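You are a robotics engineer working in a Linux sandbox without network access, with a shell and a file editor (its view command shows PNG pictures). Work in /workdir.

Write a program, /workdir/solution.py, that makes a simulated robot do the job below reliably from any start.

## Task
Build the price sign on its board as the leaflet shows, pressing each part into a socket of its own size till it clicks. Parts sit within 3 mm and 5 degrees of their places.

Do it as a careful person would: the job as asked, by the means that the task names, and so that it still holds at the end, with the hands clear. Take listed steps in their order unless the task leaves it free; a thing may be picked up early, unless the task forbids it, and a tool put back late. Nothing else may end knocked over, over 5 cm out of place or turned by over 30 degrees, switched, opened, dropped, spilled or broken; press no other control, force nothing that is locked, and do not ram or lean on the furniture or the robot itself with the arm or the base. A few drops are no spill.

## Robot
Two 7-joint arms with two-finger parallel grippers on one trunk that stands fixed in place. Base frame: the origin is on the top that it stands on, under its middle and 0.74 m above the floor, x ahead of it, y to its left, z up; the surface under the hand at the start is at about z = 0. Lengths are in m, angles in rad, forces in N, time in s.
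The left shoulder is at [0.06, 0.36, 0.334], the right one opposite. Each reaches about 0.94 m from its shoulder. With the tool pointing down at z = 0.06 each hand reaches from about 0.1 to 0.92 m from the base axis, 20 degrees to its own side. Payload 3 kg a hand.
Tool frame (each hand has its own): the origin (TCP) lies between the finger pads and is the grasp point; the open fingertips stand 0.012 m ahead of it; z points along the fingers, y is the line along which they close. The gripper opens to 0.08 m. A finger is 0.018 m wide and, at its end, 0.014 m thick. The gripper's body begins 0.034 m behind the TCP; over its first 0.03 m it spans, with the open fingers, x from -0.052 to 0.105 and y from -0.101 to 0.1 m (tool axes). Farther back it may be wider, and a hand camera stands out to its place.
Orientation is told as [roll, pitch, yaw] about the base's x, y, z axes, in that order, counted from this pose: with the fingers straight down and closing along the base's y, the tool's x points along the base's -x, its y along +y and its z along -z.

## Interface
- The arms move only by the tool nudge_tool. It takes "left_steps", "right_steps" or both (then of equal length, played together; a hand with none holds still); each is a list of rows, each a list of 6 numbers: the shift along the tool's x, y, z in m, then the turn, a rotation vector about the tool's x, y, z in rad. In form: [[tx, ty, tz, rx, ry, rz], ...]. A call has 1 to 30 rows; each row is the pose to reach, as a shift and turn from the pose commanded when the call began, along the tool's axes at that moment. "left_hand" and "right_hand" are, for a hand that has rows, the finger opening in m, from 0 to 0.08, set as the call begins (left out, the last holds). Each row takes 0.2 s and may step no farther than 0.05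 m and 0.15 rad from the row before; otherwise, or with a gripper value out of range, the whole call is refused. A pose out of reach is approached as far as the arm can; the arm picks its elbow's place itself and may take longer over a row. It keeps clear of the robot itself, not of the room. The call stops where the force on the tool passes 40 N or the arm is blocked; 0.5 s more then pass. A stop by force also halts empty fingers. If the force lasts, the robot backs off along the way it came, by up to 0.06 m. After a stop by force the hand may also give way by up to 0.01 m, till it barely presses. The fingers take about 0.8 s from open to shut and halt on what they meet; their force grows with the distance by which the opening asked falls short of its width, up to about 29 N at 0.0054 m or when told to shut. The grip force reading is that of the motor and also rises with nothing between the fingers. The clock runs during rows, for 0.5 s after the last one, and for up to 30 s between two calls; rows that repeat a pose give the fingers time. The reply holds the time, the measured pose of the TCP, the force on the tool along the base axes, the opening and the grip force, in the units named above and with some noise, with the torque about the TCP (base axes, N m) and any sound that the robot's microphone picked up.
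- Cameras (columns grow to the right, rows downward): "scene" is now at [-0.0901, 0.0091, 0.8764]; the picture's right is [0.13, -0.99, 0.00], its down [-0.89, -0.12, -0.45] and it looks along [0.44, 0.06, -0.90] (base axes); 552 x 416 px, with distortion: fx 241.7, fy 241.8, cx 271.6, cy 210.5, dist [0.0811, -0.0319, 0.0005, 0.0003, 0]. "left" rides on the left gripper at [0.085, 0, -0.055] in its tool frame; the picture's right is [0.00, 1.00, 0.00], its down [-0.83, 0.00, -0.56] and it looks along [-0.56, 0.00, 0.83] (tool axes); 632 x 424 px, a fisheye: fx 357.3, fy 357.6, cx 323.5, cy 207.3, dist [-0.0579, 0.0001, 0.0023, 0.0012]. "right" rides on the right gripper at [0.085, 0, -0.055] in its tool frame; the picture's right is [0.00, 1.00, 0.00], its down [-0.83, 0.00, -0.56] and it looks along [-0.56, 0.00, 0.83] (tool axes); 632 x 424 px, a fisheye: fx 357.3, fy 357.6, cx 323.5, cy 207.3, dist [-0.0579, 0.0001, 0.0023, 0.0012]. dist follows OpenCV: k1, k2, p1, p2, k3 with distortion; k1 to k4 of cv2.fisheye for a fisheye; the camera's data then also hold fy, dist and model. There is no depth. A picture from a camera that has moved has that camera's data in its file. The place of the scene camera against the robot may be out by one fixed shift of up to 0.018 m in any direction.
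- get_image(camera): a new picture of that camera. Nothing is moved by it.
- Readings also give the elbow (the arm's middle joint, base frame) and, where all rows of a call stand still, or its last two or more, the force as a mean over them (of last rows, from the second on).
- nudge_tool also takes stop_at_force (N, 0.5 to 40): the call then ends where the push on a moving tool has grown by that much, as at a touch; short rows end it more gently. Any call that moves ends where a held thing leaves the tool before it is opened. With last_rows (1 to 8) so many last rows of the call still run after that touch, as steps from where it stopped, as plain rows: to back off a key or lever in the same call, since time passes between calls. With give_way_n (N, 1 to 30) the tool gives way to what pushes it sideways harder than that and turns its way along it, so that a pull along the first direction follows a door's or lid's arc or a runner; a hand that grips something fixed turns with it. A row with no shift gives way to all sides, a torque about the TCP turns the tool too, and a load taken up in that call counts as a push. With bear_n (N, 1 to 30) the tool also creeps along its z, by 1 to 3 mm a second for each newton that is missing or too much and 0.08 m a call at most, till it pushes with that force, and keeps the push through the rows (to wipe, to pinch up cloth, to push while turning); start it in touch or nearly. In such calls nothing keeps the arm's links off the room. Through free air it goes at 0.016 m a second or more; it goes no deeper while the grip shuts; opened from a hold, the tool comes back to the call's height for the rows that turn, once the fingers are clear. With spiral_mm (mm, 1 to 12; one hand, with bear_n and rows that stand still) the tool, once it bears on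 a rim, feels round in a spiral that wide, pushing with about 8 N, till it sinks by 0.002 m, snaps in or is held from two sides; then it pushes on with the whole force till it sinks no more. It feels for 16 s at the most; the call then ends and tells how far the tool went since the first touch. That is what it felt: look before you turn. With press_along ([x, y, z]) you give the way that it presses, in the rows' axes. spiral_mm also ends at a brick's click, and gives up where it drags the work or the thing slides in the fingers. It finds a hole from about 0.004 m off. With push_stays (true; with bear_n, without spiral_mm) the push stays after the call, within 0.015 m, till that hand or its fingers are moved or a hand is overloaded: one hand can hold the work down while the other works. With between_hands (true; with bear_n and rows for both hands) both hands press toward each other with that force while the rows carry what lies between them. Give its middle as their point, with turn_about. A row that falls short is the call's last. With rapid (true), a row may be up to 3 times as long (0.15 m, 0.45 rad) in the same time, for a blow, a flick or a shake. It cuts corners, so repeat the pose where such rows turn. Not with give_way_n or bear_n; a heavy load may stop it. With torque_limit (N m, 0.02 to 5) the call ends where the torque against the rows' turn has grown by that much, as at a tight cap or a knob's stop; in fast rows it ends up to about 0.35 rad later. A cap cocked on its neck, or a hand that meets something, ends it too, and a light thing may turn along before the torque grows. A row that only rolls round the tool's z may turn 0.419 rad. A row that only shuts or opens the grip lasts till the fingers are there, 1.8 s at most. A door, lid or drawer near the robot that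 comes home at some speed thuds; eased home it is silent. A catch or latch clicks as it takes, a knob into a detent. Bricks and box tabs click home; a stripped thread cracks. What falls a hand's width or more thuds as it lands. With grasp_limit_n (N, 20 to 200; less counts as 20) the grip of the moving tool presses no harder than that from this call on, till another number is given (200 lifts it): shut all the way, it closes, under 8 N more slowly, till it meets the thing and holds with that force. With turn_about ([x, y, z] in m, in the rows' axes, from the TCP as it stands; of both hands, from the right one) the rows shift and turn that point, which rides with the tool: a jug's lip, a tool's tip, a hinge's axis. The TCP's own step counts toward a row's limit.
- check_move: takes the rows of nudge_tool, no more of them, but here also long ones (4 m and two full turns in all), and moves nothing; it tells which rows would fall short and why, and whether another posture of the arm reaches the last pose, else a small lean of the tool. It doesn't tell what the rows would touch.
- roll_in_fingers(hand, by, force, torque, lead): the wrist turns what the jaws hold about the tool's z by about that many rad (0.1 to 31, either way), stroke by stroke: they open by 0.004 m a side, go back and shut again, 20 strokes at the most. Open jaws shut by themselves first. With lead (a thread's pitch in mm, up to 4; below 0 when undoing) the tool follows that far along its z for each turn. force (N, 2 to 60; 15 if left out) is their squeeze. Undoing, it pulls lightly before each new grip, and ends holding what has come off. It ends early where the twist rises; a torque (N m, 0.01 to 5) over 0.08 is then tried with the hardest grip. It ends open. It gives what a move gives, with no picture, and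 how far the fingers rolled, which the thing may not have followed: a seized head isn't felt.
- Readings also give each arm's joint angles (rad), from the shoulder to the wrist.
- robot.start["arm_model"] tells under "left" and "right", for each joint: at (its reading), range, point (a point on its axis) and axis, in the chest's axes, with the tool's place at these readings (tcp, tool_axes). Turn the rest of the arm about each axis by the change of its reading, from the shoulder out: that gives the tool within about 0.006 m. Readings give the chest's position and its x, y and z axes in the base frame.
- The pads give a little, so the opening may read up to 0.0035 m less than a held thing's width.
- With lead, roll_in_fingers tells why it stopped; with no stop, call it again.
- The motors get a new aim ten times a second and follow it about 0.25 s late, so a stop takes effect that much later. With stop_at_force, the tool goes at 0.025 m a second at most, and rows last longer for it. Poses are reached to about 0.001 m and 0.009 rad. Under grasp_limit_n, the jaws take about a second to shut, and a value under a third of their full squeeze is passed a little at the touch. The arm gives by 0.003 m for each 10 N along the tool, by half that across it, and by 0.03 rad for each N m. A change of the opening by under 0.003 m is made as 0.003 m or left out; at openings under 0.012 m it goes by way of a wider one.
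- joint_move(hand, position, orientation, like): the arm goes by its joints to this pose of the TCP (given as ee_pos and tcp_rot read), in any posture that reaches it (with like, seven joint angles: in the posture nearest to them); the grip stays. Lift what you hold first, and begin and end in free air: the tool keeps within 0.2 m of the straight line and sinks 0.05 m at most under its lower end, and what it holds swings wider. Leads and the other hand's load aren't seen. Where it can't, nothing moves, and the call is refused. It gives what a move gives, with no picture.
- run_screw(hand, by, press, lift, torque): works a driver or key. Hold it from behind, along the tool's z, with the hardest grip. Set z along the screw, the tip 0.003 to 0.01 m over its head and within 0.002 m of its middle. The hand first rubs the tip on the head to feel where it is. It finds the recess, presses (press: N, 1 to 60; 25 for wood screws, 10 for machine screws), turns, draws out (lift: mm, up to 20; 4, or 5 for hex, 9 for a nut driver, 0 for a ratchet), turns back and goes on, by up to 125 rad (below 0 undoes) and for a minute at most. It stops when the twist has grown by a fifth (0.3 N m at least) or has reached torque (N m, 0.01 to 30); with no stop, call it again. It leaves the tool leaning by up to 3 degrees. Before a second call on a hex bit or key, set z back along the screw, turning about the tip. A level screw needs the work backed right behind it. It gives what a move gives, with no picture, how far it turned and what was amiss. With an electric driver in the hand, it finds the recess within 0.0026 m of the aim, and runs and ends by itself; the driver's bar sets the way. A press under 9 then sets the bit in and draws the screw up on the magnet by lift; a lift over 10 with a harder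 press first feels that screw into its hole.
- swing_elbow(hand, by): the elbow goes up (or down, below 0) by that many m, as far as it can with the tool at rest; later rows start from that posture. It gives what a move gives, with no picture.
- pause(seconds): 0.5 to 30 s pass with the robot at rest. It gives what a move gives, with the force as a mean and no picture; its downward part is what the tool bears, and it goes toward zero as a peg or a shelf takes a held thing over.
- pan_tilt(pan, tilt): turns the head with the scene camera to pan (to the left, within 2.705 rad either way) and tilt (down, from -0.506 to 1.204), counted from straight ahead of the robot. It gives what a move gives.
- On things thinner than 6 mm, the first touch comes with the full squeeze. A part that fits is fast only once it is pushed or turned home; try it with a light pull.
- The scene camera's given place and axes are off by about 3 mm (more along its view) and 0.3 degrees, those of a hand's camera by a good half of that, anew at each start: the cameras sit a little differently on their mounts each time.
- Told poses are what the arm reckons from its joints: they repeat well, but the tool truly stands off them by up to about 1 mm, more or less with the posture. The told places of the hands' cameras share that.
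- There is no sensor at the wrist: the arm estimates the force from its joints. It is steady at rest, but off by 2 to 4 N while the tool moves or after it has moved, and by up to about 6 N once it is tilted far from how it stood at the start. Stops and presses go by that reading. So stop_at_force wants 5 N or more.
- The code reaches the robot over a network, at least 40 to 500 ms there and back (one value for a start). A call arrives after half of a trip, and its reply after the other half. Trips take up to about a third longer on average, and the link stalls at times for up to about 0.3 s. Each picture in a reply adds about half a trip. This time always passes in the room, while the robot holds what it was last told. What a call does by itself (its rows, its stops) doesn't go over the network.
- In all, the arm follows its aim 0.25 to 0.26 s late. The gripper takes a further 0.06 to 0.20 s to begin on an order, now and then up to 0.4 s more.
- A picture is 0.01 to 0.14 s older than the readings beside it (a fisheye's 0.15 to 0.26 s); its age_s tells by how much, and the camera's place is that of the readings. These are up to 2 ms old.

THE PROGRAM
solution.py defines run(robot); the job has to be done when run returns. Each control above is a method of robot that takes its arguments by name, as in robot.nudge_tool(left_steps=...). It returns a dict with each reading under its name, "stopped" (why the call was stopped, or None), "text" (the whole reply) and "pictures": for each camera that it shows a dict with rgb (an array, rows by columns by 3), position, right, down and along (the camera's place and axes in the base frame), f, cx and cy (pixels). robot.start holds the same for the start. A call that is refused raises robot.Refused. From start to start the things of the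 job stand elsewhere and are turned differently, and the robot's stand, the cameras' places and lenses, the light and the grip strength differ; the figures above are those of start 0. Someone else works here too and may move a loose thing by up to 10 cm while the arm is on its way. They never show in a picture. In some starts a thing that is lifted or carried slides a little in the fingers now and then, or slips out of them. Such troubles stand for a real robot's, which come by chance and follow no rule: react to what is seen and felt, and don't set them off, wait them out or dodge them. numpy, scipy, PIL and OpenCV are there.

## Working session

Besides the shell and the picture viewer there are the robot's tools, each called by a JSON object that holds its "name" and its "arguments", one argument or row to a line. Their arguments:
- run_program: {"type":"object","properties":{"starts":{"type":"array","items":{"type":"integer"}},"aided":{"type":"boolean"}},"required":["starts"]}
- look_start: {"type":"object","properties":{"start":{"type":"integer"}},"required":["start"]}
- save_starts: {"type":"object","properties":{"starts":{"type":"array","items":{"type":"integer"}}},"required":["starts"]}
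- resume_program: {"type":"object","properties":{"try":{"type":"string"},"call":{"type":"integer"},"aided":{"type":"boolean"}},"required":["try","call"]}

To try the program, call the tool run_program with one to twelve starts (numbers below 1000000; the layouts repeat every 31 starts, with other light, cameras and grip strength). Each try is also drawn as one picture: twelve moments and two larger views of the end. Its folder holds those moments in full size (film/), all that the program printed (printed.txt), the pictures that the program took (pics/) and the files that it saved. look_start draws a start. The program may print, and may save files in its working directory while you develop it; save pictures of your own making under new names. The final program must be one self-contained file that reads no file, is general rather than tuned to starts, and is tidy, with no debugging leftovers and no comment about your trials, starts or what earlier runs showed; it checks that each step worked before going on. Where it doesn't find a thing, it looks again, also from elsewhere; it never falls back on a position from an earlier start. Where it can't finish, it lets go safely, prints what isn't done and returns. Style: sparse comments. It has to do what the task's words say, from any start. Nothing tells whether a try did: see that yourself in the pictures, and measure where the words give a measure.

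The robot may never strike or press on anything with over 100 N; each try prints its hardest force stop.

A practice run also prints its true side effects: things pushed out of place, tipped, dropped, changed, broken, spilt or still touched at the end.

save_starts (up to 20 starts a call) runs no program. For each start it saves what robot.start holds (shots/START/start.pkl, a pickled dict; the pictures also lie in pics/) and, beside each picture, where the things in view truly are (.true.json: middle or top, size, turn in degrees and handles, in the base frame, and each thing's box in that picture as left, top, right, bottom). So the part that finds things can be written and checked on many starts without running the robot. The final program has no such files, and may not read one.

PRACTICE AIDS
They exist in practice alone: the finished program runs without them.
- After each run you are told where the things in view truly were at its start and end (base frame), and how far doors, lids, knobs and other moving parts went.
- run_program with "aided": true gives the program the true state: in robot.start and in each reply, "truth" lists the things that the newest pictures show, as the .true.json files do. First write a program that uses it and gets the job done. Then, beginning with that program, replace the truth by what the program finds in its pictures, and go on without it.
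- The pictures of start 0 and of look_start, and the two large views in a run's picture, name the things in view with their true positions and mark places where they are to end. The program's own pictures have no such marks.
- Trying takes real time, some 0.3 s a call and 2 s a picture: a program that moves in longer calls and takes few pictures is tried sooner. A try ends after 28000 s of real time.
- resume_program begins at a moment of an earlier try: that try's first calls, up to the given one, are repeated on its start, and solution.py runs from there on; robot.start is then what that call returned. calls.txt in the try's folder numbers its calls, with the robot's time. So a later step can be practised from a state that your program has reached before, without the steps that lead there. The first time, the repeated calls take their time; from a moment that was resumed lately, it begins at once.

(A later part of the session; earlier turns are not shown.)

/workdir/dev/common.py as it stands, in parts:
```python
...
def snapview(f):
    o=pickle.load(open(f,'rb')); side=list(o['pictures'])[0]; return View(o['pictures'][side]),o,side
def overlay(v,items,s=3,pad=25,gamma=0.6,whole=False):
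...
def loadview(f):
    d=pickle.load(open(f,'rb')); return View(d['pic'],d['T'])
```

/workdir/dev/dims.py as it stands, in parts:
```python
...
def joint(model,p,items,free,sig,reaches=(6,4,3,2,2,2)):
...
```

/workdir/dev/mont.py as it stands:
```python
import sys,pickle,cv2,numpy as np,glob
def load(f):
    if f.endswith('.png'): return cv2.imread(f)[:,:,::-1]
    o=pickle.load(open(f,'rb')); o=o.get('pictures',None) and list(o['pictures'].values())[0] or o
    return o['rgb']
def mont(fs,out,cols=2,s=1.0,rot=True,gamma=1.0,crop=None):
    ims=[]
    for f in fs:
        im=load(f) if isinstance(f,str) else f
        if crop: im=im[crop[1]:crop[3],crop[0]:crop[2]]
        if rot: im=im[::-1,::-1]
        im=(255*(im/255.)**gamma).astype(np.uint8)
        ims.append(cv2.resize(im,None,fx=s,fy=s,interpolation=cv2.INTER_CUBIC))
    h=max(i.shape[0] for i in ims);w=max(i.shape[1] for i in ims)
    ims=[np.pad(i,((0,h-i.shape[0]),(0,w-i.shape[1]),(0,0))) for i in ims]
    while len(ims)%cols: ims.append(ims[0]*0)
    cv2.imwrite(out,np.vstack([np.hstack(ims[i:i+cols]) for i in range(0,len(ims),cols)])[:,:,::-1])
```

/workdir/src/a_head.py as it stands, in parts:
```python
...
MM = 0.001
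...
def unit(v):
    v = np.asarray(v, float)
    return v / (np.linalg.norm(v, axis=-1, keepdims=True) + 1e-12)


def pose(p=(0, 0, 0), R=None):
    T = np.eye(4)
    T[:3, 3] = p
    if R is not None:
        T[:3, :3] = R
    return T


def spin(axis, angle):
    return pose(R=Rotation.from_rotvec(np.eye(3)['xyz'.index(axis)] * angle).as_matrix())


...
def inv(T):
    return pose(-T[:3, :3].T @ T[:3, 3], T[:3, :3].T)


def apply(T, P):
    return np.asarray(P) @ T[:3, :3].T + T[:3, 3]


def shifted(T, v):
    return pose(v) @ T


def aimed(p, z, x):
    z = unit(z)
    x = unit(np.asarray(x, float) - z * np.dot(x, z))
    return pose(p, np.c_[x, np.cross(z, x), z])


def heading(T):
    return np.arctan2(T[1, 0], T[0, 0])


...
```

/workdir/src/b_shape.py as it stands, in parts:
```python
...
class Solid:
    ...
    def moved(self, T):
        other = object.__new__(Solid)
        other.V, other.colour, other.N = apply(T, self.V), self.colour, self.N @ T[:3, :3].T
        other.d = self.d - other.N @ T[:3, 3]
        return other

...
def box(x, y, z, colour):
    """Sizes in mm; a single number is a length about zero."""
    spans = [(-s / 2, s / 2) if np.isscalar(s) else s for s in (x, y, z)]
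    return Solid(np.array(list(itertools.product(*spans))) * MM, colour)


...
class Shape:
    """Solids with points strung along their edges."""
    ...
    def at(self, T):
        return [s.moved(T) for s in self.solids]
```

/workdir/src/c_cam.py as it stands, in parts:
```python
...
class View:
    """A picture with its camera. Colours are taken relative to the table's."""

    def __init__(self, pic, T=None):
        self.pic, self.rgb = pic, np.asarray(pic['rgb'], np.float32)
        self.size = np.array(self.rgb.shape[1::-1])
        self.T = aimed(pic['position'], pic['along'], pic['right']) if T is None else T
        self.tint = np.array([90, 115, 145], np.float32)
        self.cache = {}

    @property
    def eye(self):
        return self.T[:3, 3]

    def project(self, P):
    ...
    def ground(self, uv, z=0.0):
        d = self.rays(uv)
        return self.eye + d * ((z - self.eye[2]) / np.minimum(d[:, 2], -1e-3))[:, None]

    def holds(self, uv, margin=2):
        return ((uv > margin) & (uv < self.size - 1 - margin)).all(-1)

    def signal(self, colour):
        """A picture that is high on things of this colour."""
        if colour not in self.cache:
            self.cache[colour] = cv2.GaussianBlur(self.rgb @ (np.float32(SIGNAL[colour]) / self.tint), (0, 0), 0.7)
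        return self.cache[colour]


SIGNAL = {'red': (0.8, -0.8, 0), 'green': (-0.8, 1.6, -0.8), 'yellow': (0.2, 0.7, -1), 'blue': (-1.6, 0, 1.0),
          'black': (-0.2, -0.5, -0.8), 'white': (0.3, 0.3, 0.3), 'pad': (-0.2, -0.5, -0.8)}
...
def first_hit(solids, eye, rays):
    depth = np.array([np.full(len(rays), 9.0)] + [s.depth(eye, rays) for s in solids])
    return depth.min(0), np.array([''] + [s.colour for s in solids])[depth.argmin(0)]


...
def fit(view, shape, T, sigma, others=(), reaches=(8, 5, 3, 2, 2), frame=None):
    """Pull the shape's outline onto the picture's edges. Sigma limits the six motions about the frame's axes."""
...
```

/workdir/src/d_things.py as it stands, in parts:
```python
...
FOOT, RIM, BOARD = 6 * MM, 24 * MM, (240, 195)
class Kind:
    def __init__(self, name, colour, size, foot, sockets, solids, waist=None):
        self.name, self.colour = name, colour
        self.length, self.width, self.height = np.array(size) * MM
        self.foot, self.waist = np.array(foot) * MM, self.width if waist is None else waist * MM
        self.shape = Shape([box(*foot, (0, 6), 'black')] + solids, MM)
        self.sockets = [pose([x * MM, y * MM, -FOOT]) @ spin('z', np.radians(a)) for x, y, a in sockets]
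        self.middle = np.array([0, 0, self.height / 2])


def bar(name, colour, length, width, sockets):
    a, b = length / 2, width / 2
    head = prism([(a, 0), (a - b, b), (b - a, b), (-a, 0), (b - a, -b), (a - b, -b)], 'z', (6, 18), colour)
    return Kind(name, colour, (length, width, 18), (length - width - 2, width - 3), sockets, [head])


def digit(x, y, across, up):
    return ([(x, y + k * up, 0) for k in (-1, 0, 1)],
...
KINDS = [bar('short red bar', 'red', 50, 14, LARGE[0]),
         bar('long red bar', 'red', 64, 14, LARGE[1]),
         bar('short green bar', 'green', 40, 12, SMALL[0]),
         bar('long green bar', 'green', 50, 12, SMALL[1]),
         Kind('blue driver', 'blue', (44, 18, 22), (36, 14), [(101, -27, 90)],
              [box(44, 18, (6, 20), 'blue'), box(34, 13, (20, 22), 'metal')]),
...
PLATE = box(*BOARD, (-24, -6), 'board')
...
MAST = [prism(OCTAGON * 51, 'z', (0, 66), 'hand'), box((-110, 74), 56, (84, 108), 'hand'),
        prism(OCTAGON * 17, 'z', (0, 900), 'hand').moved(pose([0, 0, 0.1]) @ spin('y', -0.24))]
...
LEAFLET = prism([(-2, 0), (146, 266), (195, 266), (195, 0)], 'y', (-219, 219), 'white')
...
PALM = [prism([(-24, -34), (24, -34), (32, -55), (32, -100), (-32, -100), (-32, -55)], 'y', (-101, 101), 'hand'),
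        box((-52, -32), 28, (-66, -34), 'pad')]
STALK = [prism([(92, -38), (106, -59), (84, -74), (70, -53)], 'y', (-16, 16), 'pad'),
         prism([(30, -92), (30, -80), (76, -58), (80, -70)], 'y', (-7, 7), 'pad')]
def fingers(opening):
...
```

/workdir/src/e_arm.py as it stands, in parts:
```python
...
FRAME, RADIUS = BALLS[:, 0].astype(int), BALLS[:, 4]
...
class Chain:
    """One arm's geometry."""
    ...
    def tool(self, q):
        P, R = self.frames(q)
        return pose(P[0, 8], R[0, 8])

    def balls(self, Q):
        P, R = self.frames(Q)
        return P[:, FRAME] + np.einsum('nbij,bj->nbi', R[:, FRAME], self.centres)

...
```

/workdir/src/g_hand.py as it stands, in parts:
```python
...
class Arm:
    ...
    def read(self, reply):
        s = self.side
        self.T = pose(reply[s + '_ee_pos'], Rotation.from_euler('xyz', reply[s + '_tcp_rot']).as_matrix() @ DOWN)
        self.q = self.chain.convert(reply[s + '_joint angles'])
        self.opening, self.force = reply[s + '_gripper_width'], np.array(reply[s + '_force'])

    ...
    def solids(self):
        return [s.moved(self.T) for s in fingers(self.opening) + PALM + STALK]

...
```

View /workdir/dev/m0.png

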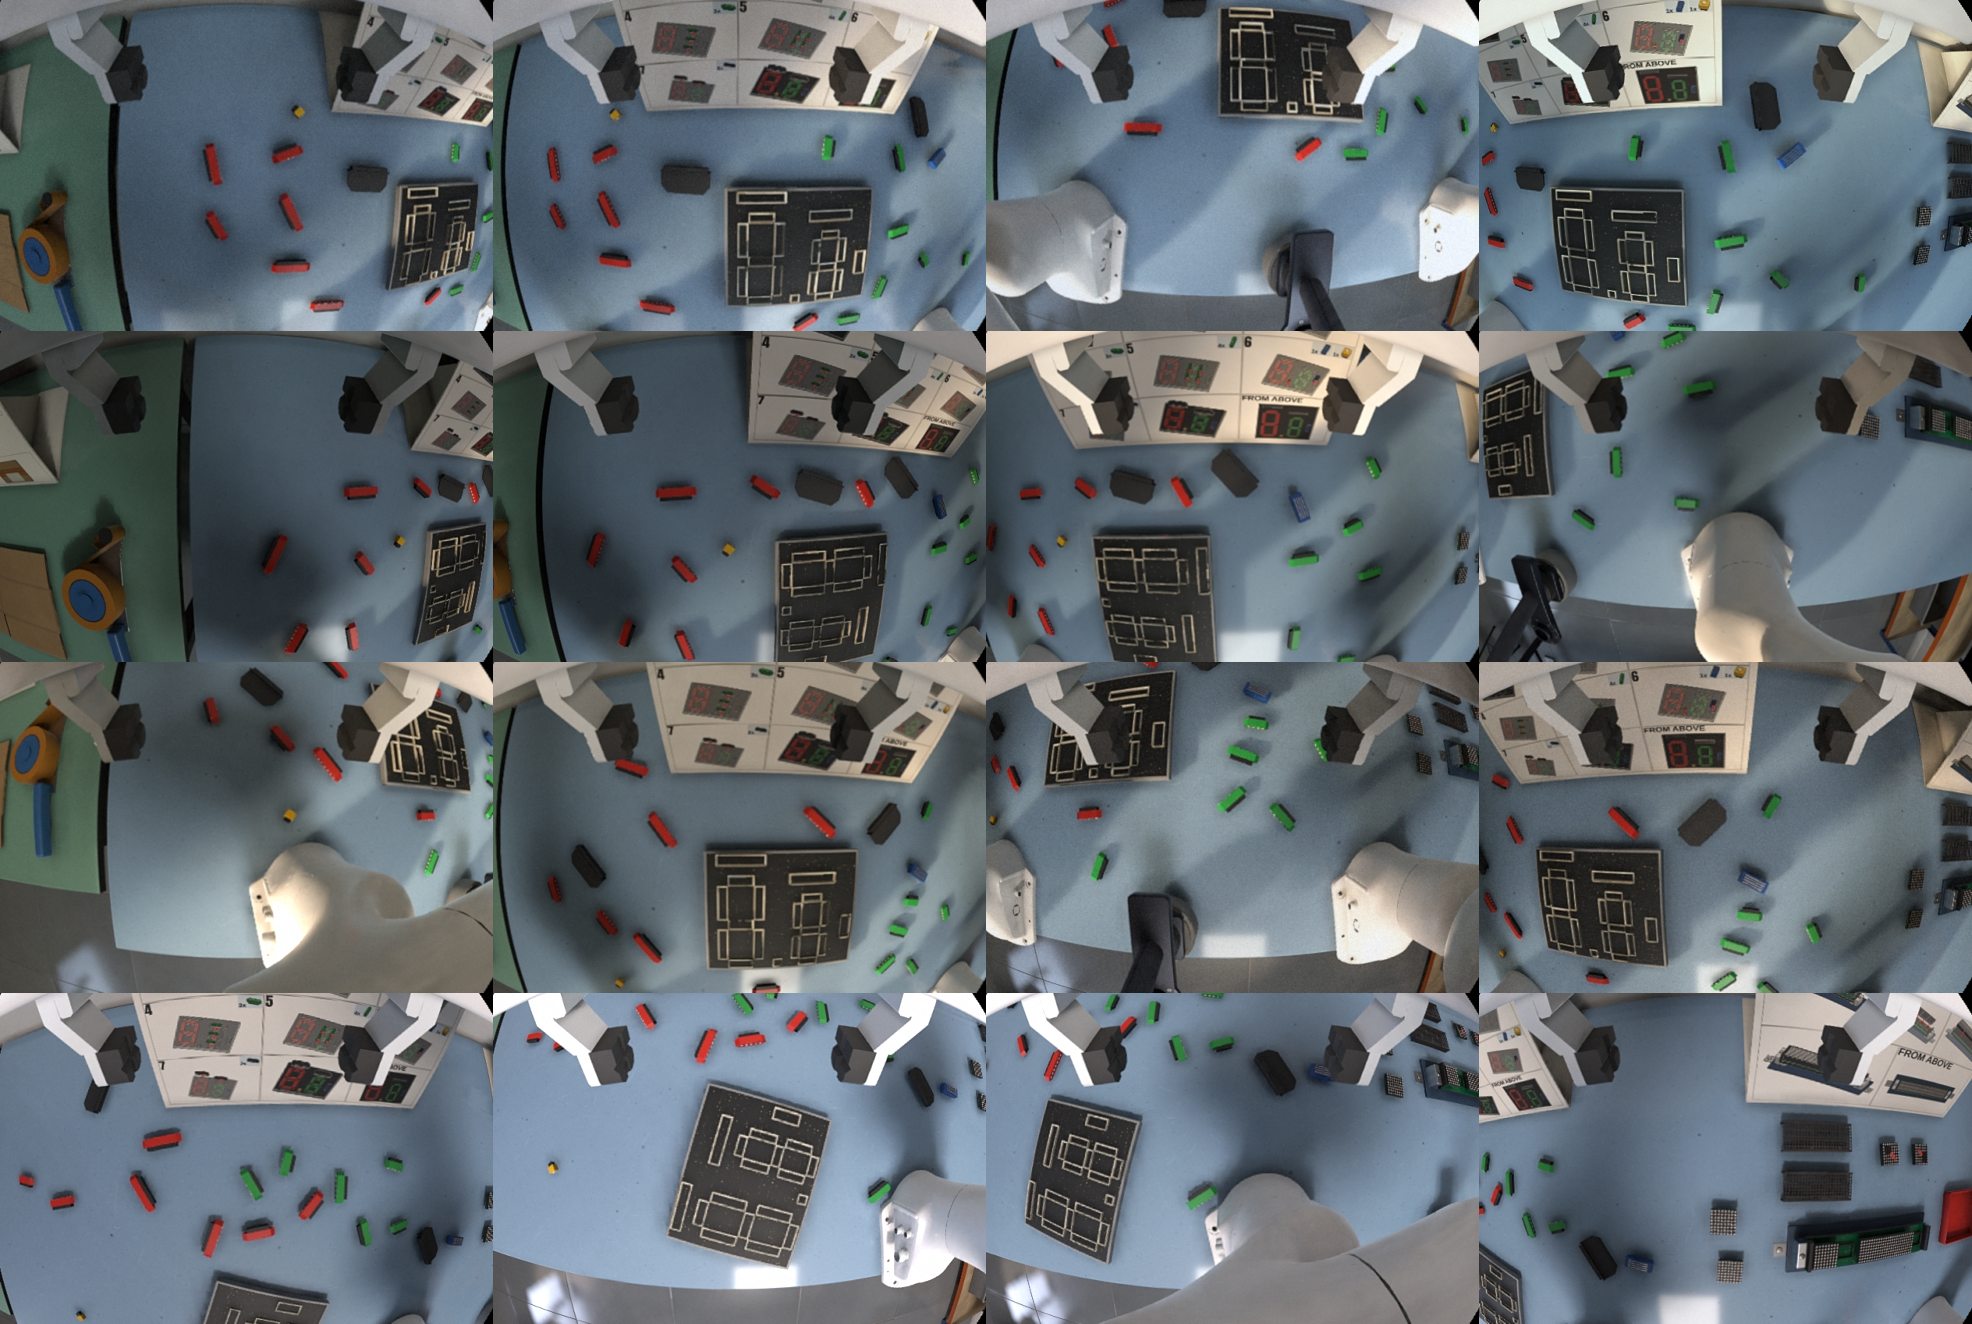

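```bash
cd /workdir && cat > dev/t.py <<'EOF'
from common import *
rows={}
for n in (3,12,13,17,22,25):
    tr=[]
    for f in glob.glob(f'shots/{n}/pics/*.true.json'):
        for t in json.load(open(f))['things']:
            if not any(np.allclose(t['centre'],u['centre']) for u in tr): tr.append(t)
    for k in range(8):
        v=loadview(f'runs/014_start{n}/v{k:03d}.pkl'); a=cv2.blur(v.rgb,(3,3))[::4,::4].reshape(-1,3)+4
        lr=np.log(a[:,2]/a[:,0]); lg=np.log(a[:,1]/np.sqrt(a[:,0]*a[:,2])); m=(lr>0.2)&(lr<0.75)&(abs(lg)<0.15)&(a[:,2]>50)
        tint=np.median(a[m],0); 
        if k in(1,5): print(n,k,round(m.mean(),2),tint,np.percentile(lr[m],[5,50,95]),np.percentile(lg[m],[5,50,95]))
        for t in tr:
            if 'board' in t['name']: continue
            P=np.array(t['centre']); uv=v.project(P)
            if v.holds(uv,30) and uv[1]<290 and np.hypot(*(P-v.eye)[:2])<0.3:
                u,w=uv.astype(int); p=cv2.blur(v.rgb,(2,2))[w-3:w+4,u-3:u+4].reshape(-1,3)/tint
                c=[c for c in ('red','green','yellow','blue','black') if c in t['name']][0]
                s=p@np.array(SIGNAL[c]); p=p[np.argsort(s)[-15]]; rows.setdefault(c,[]).append(p)
for c,r in rows.items():
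    r=np.array(r); nn=r/(r.sum(1,keepdims=True)+0.2); print(c,len(r),'mean',r.mean(0),'n pct',*np.percentile(nn,[2,10,50,90,98],axis=0))
EOF
python3 dev/t.py
```

```text
3 1 0.52 [ 89.67 107.56 130.56] [0.28 0.38 0.41] [-0.01 -0.    0.01]
3 5 0.57 [ 97.11 119.33 145.78] [0.32 0.4  0.43] [-0.01  0.    0.01]
12 1 0.61 [119.11 136.89 157.56] [0.22 0.27 0.3 ] [-0.01 -0.    0.01]
12 5 0.63 [121.56 140.11 160.56] [0.24 0.28 0.31] [-0.01  0.    0.01]
13 1 0.52 [ 81.78 100.22 117.78] [0.23 0.36 0.4 ] [0.   0.02 0.04]
13 5 0.59 [ 96.   119.67 137.11] [0.25 0.34 0.43] [0.03 0.04 0.06]
17 1 0.41 [70.56 84.33 94.89] [0.22 0.29 0.31] [0.02 0.03 0.05]
17 5 0.43 [ 91.67 107.33 119.22] [0.21 0.27 0.31] [0.01 0.03 0.04]
22 1 0.55 [ 78.67  95.89 114.  ] [0.32 0.37 0.39] [-0.    0.01  0.02]
22 5 0.57 [ 76.22  93.56 112.11] [0.31 0.38 0.41] [-0.    0.01  0.02]
25 1 0.19 [ 82.22  95.33 101.89] [0.2  0.21 0.23] [0.02 0.04 0.05]
25 5 0.25 [ 92.67 105.56 116.22] [0.2  0.22 0.25] [0.01 0.02 0.03]
red 75 mean [1.53 0.37 0.29] n pct [0.55 0.12 0.07] [0.59 0.13 0.09] [0.65 0.15 0.11] [0.69 0.19 0.15] [0.71 0.21 0.18]
yellow 10 mean [1.77 1.15 0.24] n pct [0.5  0.33 0.05] [0.52 0.34 0.06] [0.53 0.34 0.07] [0.54 0.35 0.08] [0.54 0.35 0.11]
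green 88 mean [0.5  1.01 0.44] n pct [0.19 0.41 0.18] [0.2  0.43 0.19] [0.22 0.47 0.2 ] [0.26 0.5  0.22] [0.29 0.52 0.23]
blue 2 mean [0.77 0.72 0.77] n pct [0.29 0.29 0.31] [0.29 0.29 0.31] [0.31 0.29 0.32] [0.32 0.29 0.32] [0.33 0.3  0.32]
```

```bash
cd /workdir && cat dev/dims.py | head -70; cat > dev/t.py <<'EOF'
from common import *
ims=[]
for i in (6,7,8,9):
    f=sorted(glob.glob('runs/007_start3/snap*.pkl'))[i]; v,o,side=snapview(f)
    b=cv2.GaussianBlur((v.rgb[...,2]/(v.rgb[...,0]+15)>2.2).astype(np.float32),(0,0),12); y,x=np.unravel_index(b.argmax(),b.shape); print(f,x,y,v.eye)
    ims.append(cv2.getRectSubPix(v.pic['rgb'],(200,150),(float(x),float(y))))
for n,k in ((13,5),(17,5),(25,5),(12,6)):
    v=loadview(f'runs/014_start{n}/v{k:03d}.pkl'); P={13:[0.472,-0.279,0.01],17:[0.44,-0.13,0.01],25:[0.375,-0.144,0.01],12:[0.288,0.267,0.01]}[n]
    ims.append(cv2.getRectSubPix(v.pic['rgb'],(200,150),tuple(map(float,v.project(P)))))
mont(ims,'dev/m0.png',4,2.4,gamma=0.7)
EOF
python3 dev/t.py
```

```text
from common import *
def prism(xy,z,colour): return Solid(np.array([(x,y,h) for x,y in xy for h in z])*MM,colour)
def bar(colour):
    def f(L,W,tip,fl,fw,zf,H):
        a,b=L/2,W/2
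        return [prism([(-a,0),(a,0)]+[(s*(a-tip),t*b) for s in(-1,1) for t in(-1,1)],(zf,H),colour),box(fl,fw,(0,zf),'black')]
    return f
def cube(colour):
    return lambda L,W,fl,fw,zf,H:[box(L,W,(zf,H),colour),box(fl,fw,(0,zf),'black')]
def visor(fl,fw,zf,L,W,zt,L2,t,H,cx,cz):
    fin=Solid(np.array([(s*x,y,z) for s in(-1,1) for x,z in((L2/2,zt),(L2/2,H-cz),(L2/2-cx,H)) for y in(-t/2,t/2)])*MM,'black')
    return [box(fl,fw,(0,zf),'black'),box(L,W,(zf,zt),'black'),fin]
def joint(model,p,items,free,sig,reaches=(6,4,3,2,2,2)):
    p=np.array(p,float); p0=p.copy()
    for reach in reaches:
        sh=Shape(model(*p),0.7*MM); A=[];b=[];W=[]
        n=len(p)+6*len(items)
        for k,(v,T) in enumerate(items):
            P,nn,c=outline(v,sh,T); uv=v.project(apply(T,P)); off,st=find_edges(v,uv,nn,c,reach)
            # nearest vertex pair interpolation
            J=np.zeros((len(P),n))
            for j in range(6):
                e=np.zeros(6); e[j]=1e-5
                J[:,len(p)+6*k+j]=((v.project(apply(shifted(T,e[:3])@twist(np.r_[0,0,0,e[3:]]),P))-uv)*nn).sum(1)/1e-5
            E=[(si,i,j) for si,s in enumerate(sh.solids) for i,j in itertools.combinations(range(len(s.V)),2)]
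            Aa=np.array([sh.solids[si].V[i] for si,i,j in E]);Bb=np.array([sh.solids[si].V[j] for si,i,j in E])
            t=np.clip(np.einsum('pek,ek->pe',P[:,None]-Aa,Bb-Aa)/((Bb-Aa)**2).sum(1),0,1)
            d=np.linalg.norm(Aa+t[...,None]*(Bb-Aa)-P[:,None],axis=2); e=d.argmin(1); t=t[np.arange(len(P)),e]
            for j in range(len(p)):
                q=p.copy(); q[j]+=0.01; S=model(*q)
                A2=np.array([S[si].V[i] for si,i,_ in E]);B2=np.array([S[si].V[i] for si,_,i in E])
                J[:,j]=((v.project(apply(T,A2[e]+t[:,None]*(B2-A2)[e]))-uv)*nn).sum(1)/0.01
            A.append(J);b.append(off);W.append(np.clip(st/0.04,0,1)**2/(1+(off/(reach/2))**2)**2)
        A,b,W=np.vstack(A),np.concatenate(b),np.concatenate(W)
        s=np.r_[np.maximum(free,1e-6),np.tile(sig,len(items))]
        H=A.T@(A*W[:,None])+np.diag(s**-2.); x=np.linalg.solve(H,A.T@(W*b)-np.r_[p-p0,np.zeros(6*len(items))]/s**2)
        p+=x[:len(p)]
        items=[(v,shifted(T,y[:3])@twist(np.r_[0,0,0,y[3:]])) for (v,T),y in zip(items,x[len(p):].reshape(-1,6))]
    print('p',p,'sd',np.sqrt(np.diag(np.linalg.inv(H)))[:len(p)],'rms',np.sqrt((W*b*b).sum()/W.sum()).round(2))
    return p,items,Shape(model(*p))
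def lying(c,yaw,H=18): return pose(c)@spin('z',np.radians(yaw))@spin('x',np.pi/2)@pose([0,0,-H/2*MM])
def init(model,p,f,c,yaw,H=18):
    v=snapview(f)[0]; sh=Shape(model(*p))
    fs=[fit(v,sh,lying(c,yaw+a,H),[3e-3,3e-3,5e-4,1e-3,1e-3,0.05],frame=pose(c),reaches=(12,8,5,3,2)) for a in (0,90,180,270)]
    print(f[-11:],np.array([x.score for x in fs])); return v,max(fs,key=lambda x:x.score).T
A='runs/004_start3/snap%03d.pkl';B='runs/005_start3/snap%03d.pkl';C='runs/007_start3/snap%03d.pkl'
if __name__=='__main__':
    ims=[]; sig=[1e-3,1e-3,1e-3,0.003,0.02,0.003]
    for model,p,free,obs in (
      (bar('red'),[64,14,7,48,11,6,18],[1,0,1,2,1,1,1],[(A%17,[0.435,0.34,0.007],-58),(A%18,[0.382,0.187,0.007],152),(A%19,[0.382,0.187,0.007],152),(A%16,[0.382,0.187,0.007],152)]),
      (bar('red'),[50,14,7,34,11,6,18],[1,0,1,2,1,1,1],[(A%16,[0.303,0.183,0.007],23),(A%15,[0.303,0.183,0.007],23)]),
      (cube('yellow'),[14,14,10,10,6,18],[1,0,1,1,1,1],[(A%17,[0.424,0.275,0.007],-74),(A%19,[0.424,0.275,0.007],-74)]),
      (bar('green'),[50,12,6,36,9,6,18],[1,0,1,2,1,1,1],[(B%8,[0.368,-0.212,0.006],-79),(B%9,[0.368,-0.212,0.006],-79),(B%9,[0.49,-0.113,0.006],78),(B%8,[0.49,-0.113,0.006],78),(C%9,[0.313,-0.291,0.006],-32)]),
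      ):
        items=[init(model,p,*o) for o in obs]
        p,items,sh=joint(model,p,items,free,sig)
        for v,T in items: print((apply(T,[0,0,0.009])*1e3), T[2,:3])
        ims+=[overlay(v,[(sh,T,())],s=2,pad=12) for v,T in items]
    mont(ims,'dev/m0.png',4,1,rot=False)
runs/007_start3/snap006.pkl 251 172 [ 0.2  -0.15  0.26]
runs/007_start3/snap007.pkl 0 0 [ 0.18 -0.2   0.24]
runs/007_start3/snap008.pkl 241 136 [ 0.18 -0.2   0.24]
runs/007_start3/snap009.pkl 299 312 [ 0.34 -0.33  0.1 ]
```

View /workdir/dev/m0.png

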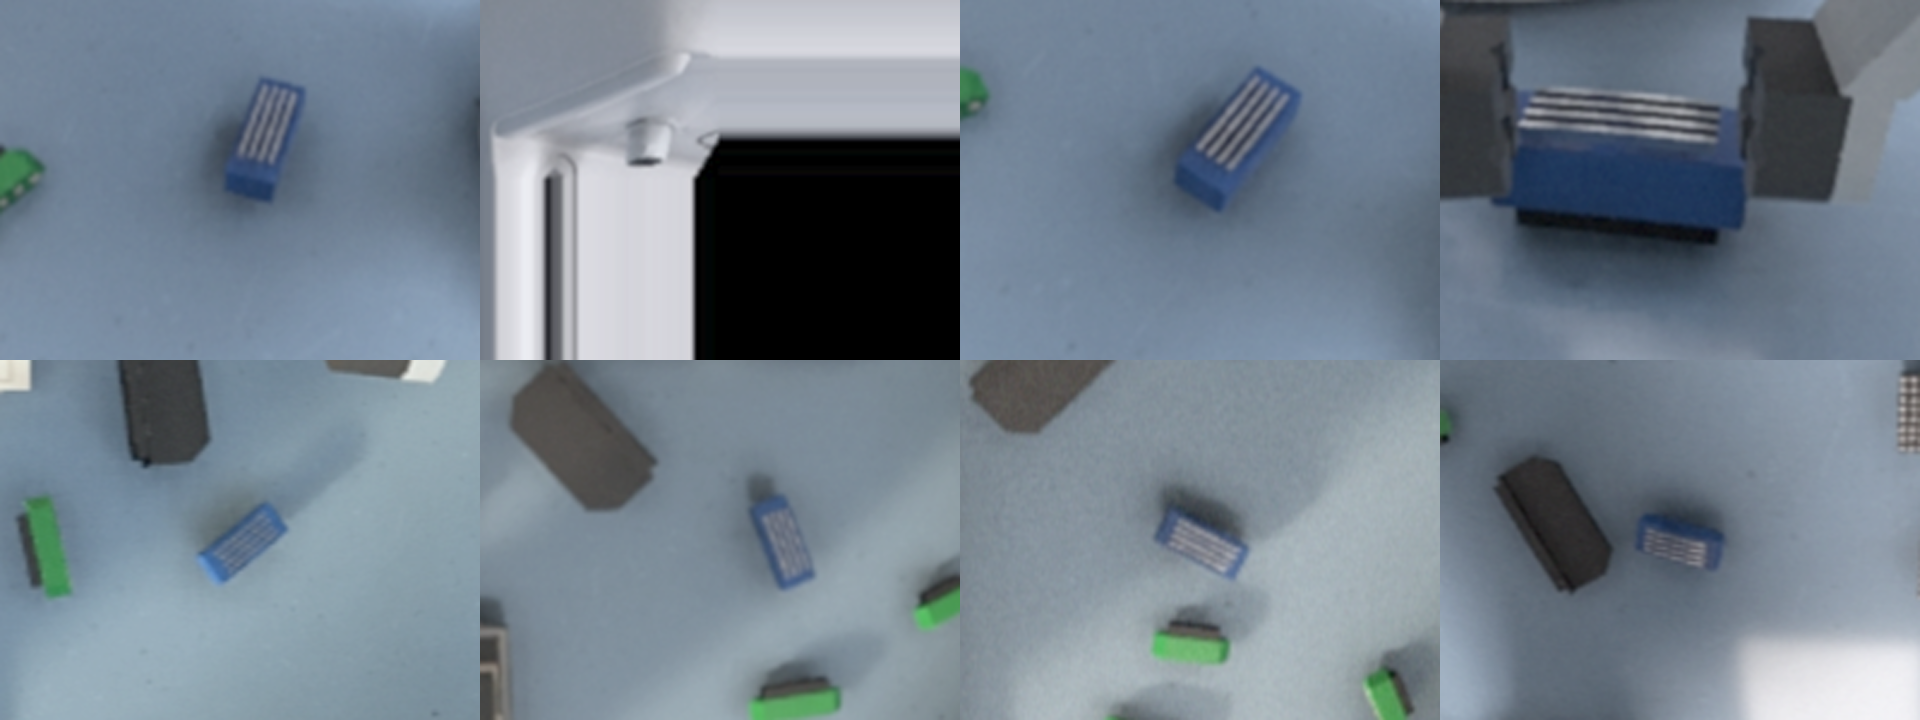

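```bash
cd /workdir && cat dev/dims2.py; cat > dev/t.py <<'EOF'
from dims import *
from common import prism as prism2
import common
ims=[]; sig=[1e-3,1e-3,1e-3,0.003,0.003,0.02]
drv=lambda L,W,fl,fw,zf,H:[box(L,W,(zf,H),'blue'),box(fl,fw,(0,zf),'black'),box(34,12,(H,H+1.5),'metal')]
p=[44,18,36,14,6,19]; items=[]
for i in (6,8,9):
    v=snapview(C%i)[0]; b=cv2.GaussianBlur((v.rgb[...,2]/(v.rgb[...,0]+15)>2.2).astype(np.float32),(0,0),12); y,x=np.unravel_index(b.argmax(),b.shape); c=v.ground([[x,y]],0.012)[0]*[1,1,0]
    fs=[fit(v,Shape(drv(*p)),pose(c)@spin('z',a),[4e-3,4e-3,5e-4,1e-3,1e-3,0.2],frame=pose(c),reaches=(12,8,5,3,2)) for a in np.arange(0,3.1,0.3)]
    f=max(fs,key=lambda f:f.score); print(f.score,f.T[:3,3]*1e3); items.append((v,f.T))
p,items,sh=joint(drv,p,items,[1,0,0,0,0.5,2],sig)
for v,T in items: print(T[:3,3]*1e3)
ims+=[overlay(v,[(sh,T,())],s=4,pad=12) for v,T in items]
mont(ims,'dev/m0.png',3,1,rot=False)
EOF
python3 dev/t.py; grep -h -o '"name": "blue driver"[^}]*' shots/*/pics/*.true.json | head -2;  grep -h -A3 -i 'visor\|driver' shots/*/pics/*.true.json | head -3 | cut -c1-200
```

```text
from dims import *
p=[68,12,6,74,16,8,74,2,40,12,12]
def blob(v,seed):
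    s=v.signal('black'); m=(s>-0.75).astype(np.uint8); n,lab=cv2.connectedComponents(m)
    uv=np.argwhere(lab==lab[seed[1],seed[0]])[:,::-1]; return v.ground(uv,0.006)
items=[]
sh=Shape(visor(*p))
for f,seed in ((B%7,(632-(960-632),424-(1040-848))),(B%8,(632-300,424-200)),(B%9,(632-(930-632),424-200))):
    v=snapview(f)[0]; G=blob(v,seed); c=G.mean(0); w,E=np.linalg.eigh(np.cov(G[:,:2].T)); yaw=np.arctan2(E[1,1],E[0,1])
    print(c,np.ptp(G[:,:2]@E,axis=0)*1e3)
    fs=[fit(v,sh,pose(c)@spin('z',yaw+a)@spin('x',np.radians(103))@pose([0,0,-0.02]),[5e-3,5e-3,5e-4,1e-3,1e-3,0.1],frame=pose(c),reaches=(20,12,8,5,3,2)) for a in (0,np.pi)]
    print([x.score for x in fs]); items.append((v,max(fs,key=lambda x:x.score).T))
p,items,sh=joint(visor,p,items,[3,1,1,4,3,1,4,1,5,5,5],[1e-3,1e-3,5e-4,0.02,0.01,0.01],reaches=(14,12,10,8,6,4,3,2,2,2))
for v,T in items: print(T[:3,3]*1e3,np.degrees(np.arcsin(T[2,:3])),apply(T,sh.V)[:,2].min()*1e3)
ims=[overlay(v,[(sh,T,())],s=3,pad=12,gamma=0.5) for v,T in items]
v=snapview(C%9)[0]; G=v.ground([[632-(940-632),424-(955-848)]],0.012)[0]; print(G)
m=cube('blue'); q=[44,18,36,14,6,18]; sh=Shape(m(*q))
fs=[fit(v,sh,pose([G[0],G[1],0])@spin('z',a),[5e-3,5e-3,5e-4,1e-3,1e-3,0.1],reaches=(20,12,8,5,3,2)) for a in np.arange(0,3.1,0.3)]
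T=max(fs,key=lambda x:x.score).T
q,it,sh=joint(m,q,[(v,T)],[0,0,2,1,1,1],[1e-3,1e-3,5e-4,0.002,0.002,0.01])
ims.append(overlay(v,[(sh,it[0][1],())],s=4))
mont(ims,'dev/m0.png',2,1,rot=False)
0.4661664944025369 [ 217.5  -318.7     0.04]
0.39994831819006893 [ 217.81 -316.31   -0.01]
0.4080563204221058 [ 216.66 -322.05    0.38]
p [44.12 18.   36.   14.    6.56 19.09] sd [0.45 0.   0.   0.   0.15 0.21] rms 0.36
[ 217.24 -320.2     0.49]
[ 218.05 -317.41   -1.82]
[ 218.22 -321.72    1.42]
"name": "blue driver", "centre": [0.314, 0.235, 0.01], "size": [0.018, 0.044, 0.02], "yaw": -179.0, "tilt": 0, "foot_top_z": [0.0, 0.02], "box": [50, -28, 100, 10]
"name": "blue driver", "centre": [0.314, 0.235, 0.01], "size": [0.018, 0.044, 0.02], "yaw": -179.0, "tilt": 0, "foot_top_z": [0.0, 0.02], "box": [485, -65, 537, -32]
{"time_s": 0.0, "things": [{"name": "sign board", "centre": [0.322, 0.408, 0.012], "size": [0.24, 0.195, 0.024], "yaw": -89.0, "tilt": 0, "foot_top_z": [0.0, 0.024], "box": [43, -136, 366, 90]}, {"nam
--
{"time_s": 0.0, "things": [{"name": "sign board", "centre": [0.322, 0.408, 0.012], "size": [0.24, 0.195, 0.024], "yaw": -89.0, "tilt": 0, "foot_top_z": [0.0, 0.024], "box": [476, -124, 692, 104]}, {"n
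```

```bash
cd /workdir && python3 - <<'EOF'
s=open('src/c_cam.py').read()
s=s.replace('''    def __init__(self, pic, T=None):
        self.pic, self.rgb = pic, np.asarray(pic['rgb'], np.float32)
        self.size = np.array(self.rgb.shape[1::-1])
        self.T = aimed(pic['position'], pic['along'], pic['right']) if T is None else T
        self.tint = np.array([90, 115, 145], np.float32)
        self.cache = {}
''','''    def __init__(self, pic, T=None, solids=(), balls=()):
        self.pic, self.rgb = pic, np.asarray(pic['rgb'], np.float32)
        self.size = np.array(self.rgb.shape[1::-1])
        self.T = aimed(pic['position'], pic['along'], pic['right']) if T is None else T
        self.solids, self.balls, self.cache = list(solids), balls, {}
        r, g, b = np.log(cv2.blur(self.rgb, (3, 3))[::4, ::4].reshape(-1, 3).T + 4)
        table = (b - r > 0.14) & (b - r < 0.6) & (abs(g - (r + b) / 2) < 0.12) & (b > 4)
        tint = np.exp(np.median([r[table], g[table], b[table]], axis=1)) if table.mean() > 0.03 else (90, 108, 126)
        self.tinted = self.rgb / np.float32(tint)
        self.even = self.tinted / np.maximum(cv2.blur(self.tinted.mean(2), (61, 61)), 0.4)[..., None]
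''')
s=s.replace("""cv2.GaussianBlur(self.rgb @ (np.float32(SIGNAL[colour]) / self.tint), (0, 0), 0.7)""","""cv2.GaussianBlur(self.even @ np.float32(SIGNAL[colour]), (0, 0), 0.7)""")
s=s.replace('''    def signal(self, colour):''','''    def shows(self, P, solids=()):
        """Which of these points lie in the picture, hidden neither by the robot nor by these solids."""
        far, rays = np.linalg.norm(P - self.eye, axis=1), unit(P - self.eye)
        free = self.holds(self.project(P), 6) & (rays @ self.T[:3, 2] > 0.56)
        for ball in self.balls:
            along = np.clip(rays @ (ball[:3] - self.eye), 0, far)
            free &= np.linalg.norm(self.eye + rays * along[:, None] - ball[:3], axis=1) > ball[3]
        free[free] = first_hit(self.solids + list(solids), self.eye, rays[free])[0] > far[free]
        return free

    def signal(self, colour):''')
open('src/c_cam.py','w').write(s)
s=open('src/d_things.py').read()
s=s.replace('''        self.middle = np.array([0, 0, self.height / 2])
''','''        self.middle = np.array([0, 0, self.height / 2])
        self.turns = [spin('z', a) for a in np.arange(0, 6, np.pi / 2 if size[0] == size[1] else np.pi)]
        lean = np.arctan2(self.width - self.waist, 2 * (self.height - 8.5 * MM))
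        self.rests = [self.resting(spin('x', a)) for a in (np.pi / 2 + lean, 0, np.pi)[:2 if lean else 3]]

    def resting(self, T):
        """The same attitude, with the part on the ground and the middle of its main piece over the origin."""
        x, y, _ = apply(T, max(self.shape.solids, key=lambda s: np.ptp(s.V[:, 2])).V).mean(0)
        return shifted(T, [-x, -y, -apply(T, self.shape.V)[:, 2].min()])
''')
open('src/d_things.py','w').write(s)
EOF
cat > src/d_vision.py <<'EOF'


# ---------------------------------------------------------------- finding things

Part = namedtuple('Part', 'kind T score')


def disc(n):
    return cv2.getStructuringElement(cv2.MORPH_ELLIPSE, (n, n))


def chart(low, high, step, z):
    x, y = (np.arange(a, b, step) for a, b in zip(low, high))
    return np.stack(np.broadcast_arrays(x[:, None], y, z), -1)


def overhead(view, P, solids=()):
    """The picture laid onto a grid of points, and where it shows them."""
    uv = np.float32(view.project(P))
    coarse = P[2::5, 2::5]
    shown = cv2.erode(np.uint8(view.shows(coarse.reshape(-1, 3), solids).reshape(coarse.shape[:2])), np.ones((3, 3)))
    return (cv2.remap(view.tinted, uv[..., 0], uv[..., 1], cv2.INTER_LINEAR),
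            cv2.resize(shown, P.shape[1::-1], interpolation=cv2.INTER_NEAREST) > 0)


def mosaic(views, P):
    """Each point's colour from the view that sees it most steeply."""
    picture, best = np.ones(P.shape, np.float32), np.zeros(P.shape[:2])
    for view in views:
        colours, shown = overhead(view, P, MAST)
        steep = shown * unit(view.eye - P)[..., 2]
        picture[steep > best], best = colours[steep > best], np.maximum(best, steep)
    return picture, best > 0


def match(picture, P, pattern, radius, angles):
    """For each turn, the pose at which the pattern, a function of x and y, correlates best."""
    step = P[1, 0, 0] - P[0, 0, 0]
    n = int(radius / step)
    G = chart([-n * step] * 2, [(n + 0.5) * step] * 2, step, 0.0)
    picture = cv2.copyMakeBorder(np.float32(picture), n, n, n, n, cv2.BORDER_CONSTANT, value=0)
    for angle in angles:
        local = apply(spin('z', -angle), G)
        yield angle, cv2.matchTemplate(picture, np.float32(pattern(local[..., 0], local[..., 1])), cv2.TM_CCORR)


def board_guesses(views, P):
    picture, _ = mosaic(views, P)
    light = np.log(cv2.GaussianBlur(picture.max(2), (0, 0), 0.8) + 0.1)
    dark = np.clip(cv2.blur(cv2.dilate(cv2.medianBlur(light, 5), disc(9)), (71, 71)) - light - 0.25, -0.3, 0.3)
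    dark = np.clip(0.62 - cv2.erode(picture[..., 2], disc(5)), -0.2, 0.2) + 0.8 * np.clip(cv2.blur(light, (7, 7)) - light, -0.5, 0.2)

    def pattern(x, y):
        out = np.maximum(abs(x) - BOARD[0] * MM / 2, abs(y) - BOARD[1] * MM / 2)
        weight = 0.25 * (out < 0) + 1.0 * (out > -0.015) * (out < 0) - 1.5 * (out > 0.004) * (out < 0.02)
        for kind in KINDS:
            for S in kind.sockets:
                u, v, _ = np.moveaxis(abs(apply(inv(S), np.stack([x, y, x * 0], -1))), -1, 0)
                weight = weight - 2.0 * (abs(np.maximum(u - kind.foot[0] / 2, v - kind.foot[1] / 2) - 1.3 * MM) < 2 * MM)
        return weight

    found = [(score.max(), pose(P[np.unravel_index(score.argmax(), score.shape)]) @ spin('z', angle))
             for angle, score in match(dark, P, pattern, 0.18, np.arange(0, 2 * np.pi, 0.05))]
    return [T for _, T in sorted(found, key=lambda f: -f[0])]


def find_leaflet(views, P, board):
    """The leaflet's pale lower edge against the blue table, at the bench where the board lies."""
    picture, shown = mosaic(views, P)
    pale = np.clip(np.log((picture[..., 0] + 0.05) / (picture[..., 2] + 0.05)), 0, 0.3) * (picture[..., 0] > 0.55) * shown

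    def pattern(x, y):
        wide = abs(y) < 0.216
        return (abs(x) < 0.016) * (np.sign(x) * wide - 2.0 * (x > 0) * ~wide * (abs(y) < 0.26))

    near = (abs(P[..., 1] - board[1, 3]) < 0.35) & (P[..., 0] > board[0, 3])
    score, T = max(((s.max(), pose(P[np.unravel_index(s.argmax(), s.shape)]) @ spin('z', angle)) for angle, s in (
        (angle, s * near) for angle, s in match(pale, P, pattern, 0.27, np.arange(-0.3, 0.3, 0.012)))), key=lambda f: f[0])
    return T, score * (P[1, 0, 0] - P[0, 0, 0]) ** 2 / (0.016 * 0.432 * 0.3)


def colour_masks(picture):
    r, g, b = np.moveaxis(picture / (picture.sum(-1, keepdims=True) + 0.2), -1, 0)
    return {'red': (r > 0.46) & (g < 0.255), 'yellow': (b < 0.17) & (g > 0.28) & (r > 0.39),
            'green': (g > 0.385) & (r < 0.33), 'blue': (b > 0.39) & (b - r > 0.14)}


class Blobs:
    """What stands out from the table in one view, on a chart with a pixel for each millimetre."""

    def __init__(self, view, centre, radius, solids, z=0.009):
        self.view, self.z = view, z
        self.P = chart(centre[:2] - radius - 0.06, centre[:2] + radius + 0.06, MM, z)
        picture, self.shown = overhead(view, self.P, solids)
        picture = cv2.GaussianBlur(picture, (0, 0), 0.8)
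        self.masks = {c: cv2.morphologyEx(np.uint8(m), cv2.MORPH_CLOSE, disc(15 if c == 'blue' else 7)) > 0
                      for c, m in colour_masks(picture).items()}
        blue = picture[..., 2]
        around = cv2.morphologyEx(cv2.medianBlur(np.minimum(blue, 1.2), 5), cv2.MORPH_CLOSE, np.ones((65, 65)))
        self.masks['black'] = (blue < 0.58 * around) & ~np.any(list(self.masks.values()), axis=0)
        self.near = np.linalg.norm(self.P[..., :2] - centre[:2], axis=2) < radius

    def __iter__(self):
        """Each blob's colour and points, and whether it is seen whole."""
        for colour, mask in self.masks.items():
            mask = mask & self.shown if colour == 'black' else mask
            n, labels, _, middles = cv2.connectedComponentsWithStats(
                cv2.morphologyEx(np.uint8(mask), cv2.MORPH_OPEN, disc(15 if colour == 'black' else 5)))
            cut = set(labels[cv2.erode(np.uint8(self.shown), disc(5), borderValue=0) == 0])
            for i in range(1, n):
                own = labels == i
                if self.near[int(middles[i, 1]), int(middles[i, 0])] and own.sum() > 70 and self.shown[own].mean() > 0.3:
                    yield colour, self.P[own], i not in cut

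    def overlap(self, kind, T):
        """How well the part's own colours cover what is seen about it."""
        reach = np.linalg.norm(self.P[::2, ::2, :2] - apply(T, kind.middle)[:2], axis=2) < kind.length / 2 + 0.02
        P = self.P[::2, ::2][reach]
        colours = first_hit(kind.shape.at(T), self.view.eye, unit(P - self.view.eye))[1]
        main, black = (self.masks[c][::2, ::2][reach] for c in (kind.colour, 'black'))
        agree = (black & (colours == 'black')) | (main & (colours != 'black') & (colours != ''))
        close = cdist(P, P[colours != '']).min(1, initial=1) < 6 * MM
        return agree.sum() / (((main | black) & close).sum() + ((colours != '') & ~main & ~black).sum() + 1)


def settle(view, kind, T, others, reaches=(8, 5, 3, 2, 2), slack=4 * MM):
    """Fit a part that rests on a level surface."""
    return fit(view, kind.shape, T, [slack, slack, 0.2 * MM, 0, 0, 0.15], others, reaches, pose(apply(T, kind.middle)))


def identify(blobs, colour, points, floor=0.0):
    """The part that explains a blob best."""
    view, guesses = blobs.view, []
    spread, axes = np.linalg.eigh(np.cov(points[:, :2].T))
    yaw, pixel = np.arctan2(axes[1, 1], axes[0, 1]), np.linalg.norm(points.mean(0) - view.eye) / view.pic['f']
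    for kind in KINDS:
        if kind.colour != colour or abs(np.sqrt(12 * spread[1]) - kind.length) > 0.025:
            continue
        for rest in kind.rests:
            middle = view.ground(view.project(points.mean(0)), floor + apply(rest, kind.middle)[2] + 2 * MM)[0]
            turns = np.arange(0, 6.2, np.pi / 6) if len(kind.turns) == 4 else np.array([0, np.pi])
            for turn in turns if rest is kind.rests[0] else turns[:len(turns) // len(kind.turns)]:
                T = pose([*middle[:2], floor]) @ spin('z', yaw + turn) @ rest
                guesses.append((kind, settle(view, kind, T, (), np.maximum(np.array([5, 3, 2]) * MM / pixel, 2))))
    parts = [Part(kind, f.T, f.score * blobs.overlap(kind, f.T)) for kind, f in (
        (kind, settle(view, kind, f.T, view.solids, (3, 2))) for kind, f in sorted(guesses, key=lambda g: -g[1].score)[:4])]
    return max(parts, key=lambda p: p.score, default=None)
EOF
cat >> dev/common.py <<'EOF'
def surveyview(f):
    d=pickle.load(open(f,'rb')); so=[];B=[]
    for side,q in d['q'].items():
        c=Chain(side); own=side==d['side']; T=d['tool'] if own else c.tool(q)
        so+=[s.moved(T) for s in fingers(0.08)+PALM+([] if own else STALK)]; B.append(np.c_[c.balls(q)[0],RADIUS][FRAME<(6 if own else 8)])
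    return View(d['pic'],d['T'],so,np.vstack(B))
def truth(n):
    tr=[]
    for f in glob.glob(f'/workdir/shots/{n%31}/pics/*.true.json'):
        for t in json.load(open(f))['things']:
            if not any(np.allclose(t['centre'],u['centre']) for u in tr): tr.append(t)
    return tr
EOF
cat > dev/t.py <<'EOF'
from common import *
ims=[]
for n in (3,12,13,17,22,25):
    V=[surveyview(f) for f in sorted(glob.glob(f'runs/014_start{n}/v*.pkl'))]; tr=truth(n); b=[t for t in tr if 'board' in t['name']][0]
    cy=np.mean([v.eye[1] for v in V]); t=time.time()
    P=chart([-0.06,cy-0.6],[0.75,cy+0.6],0.003,RIM); G=board_guesses(V,P); t1=time.time()
    print(n,b['centre'],b['yaw'],[(np.round(T[:2,3],3),round(np.degrees(heading(T)))) for T in G[:3]],round(t1-t,1))
    P=chart([-0.06,cy-0.6],[0.75,cy+0.6],0.002,0.0); Lf,s=find_leaflet(V,P,G[0]); print('   leaflet',Lf[:2,3]*1e3,np.degrees(heading(Lf)),s,round(time.time()-t1,1))
    im=np.uint8(np.clip(mosaic(V,P)[0]*[90,108,126],0,255))
    for so in (LEAFLET.moved(Lf),PLATE.moved(G[0])):
        pts=cv2.convexHull(np.int32((so.V[so.V[:,2]<0.01][:,:2]-P[0,0,:2])[:,::-1]/0.002)); cv2.polylines(im,[pts],True,(255,255,0),1)
    ims.append(im)
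mont(ims,'dev/m0.png',3,1,rot=True)
EOF
python3 dev/t.py
```

```text
3 [0.325, 0.0, 0.012] -90.0 [(array([ 0.32, -0.  ]), -91), (array([0.07, 0.1 ]), -94), (array([0.33, 0.  ]), -88)] 1.3
   leaflet [538.     3.45] -0.6875493541569725 0.8233141016077129 1.2
12 [0.123, 0.677, 0.012] -16.0 [(array([0.12, 0.68]), -16), (array([0.12, 0.68]), -19), (array([0.12, 0.68]), -13)] 1.9
   leaflet [536.   605.32] 1.3750987083139932 0.8476388012921386 1.5
13 [0.325, 0.0, 0.012] -90.0 [(array([0.32, 0.  ]), -91), (array([ 0.36, -0.48]), -168), (array([ 0.36, -0.48]), -171)] 1.9
   leaflet [544.    29.97] 0.6875493541570042 0.8456212502938746 1.4
17 [0.276, 0.067, 0.012] -178.0 [(array([0.28, 0.07]), -177), (array([0.28, 0.07]), -180), (array([0.61, 0.33]), -94)] 1.9
   leaflet [536.    -1.22] -0.6875493541569725 0.8474492438045566 1.5
22 [0.372, 0.336, 0.012] 4.0 [(array([ 0.25, -0.02]), -85), (array([0.12, 0.67]), -65), (array([0.12, 0.67]), -62)] 2.0
   leaflet [540.   234.47] -0.6875493541569725 0.8615404293860935 1.5
25 [0.324, 0.111, 0.012] -90.0 [(array([0.32, 0.11]), -91), (array([0.33, 0.11]), -88), (array([ 0.49, -0.13]), 11)] 2.0
   leaflet [538.    75.12] -0.6875493541569725 0.7656164522524249 1.5
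```

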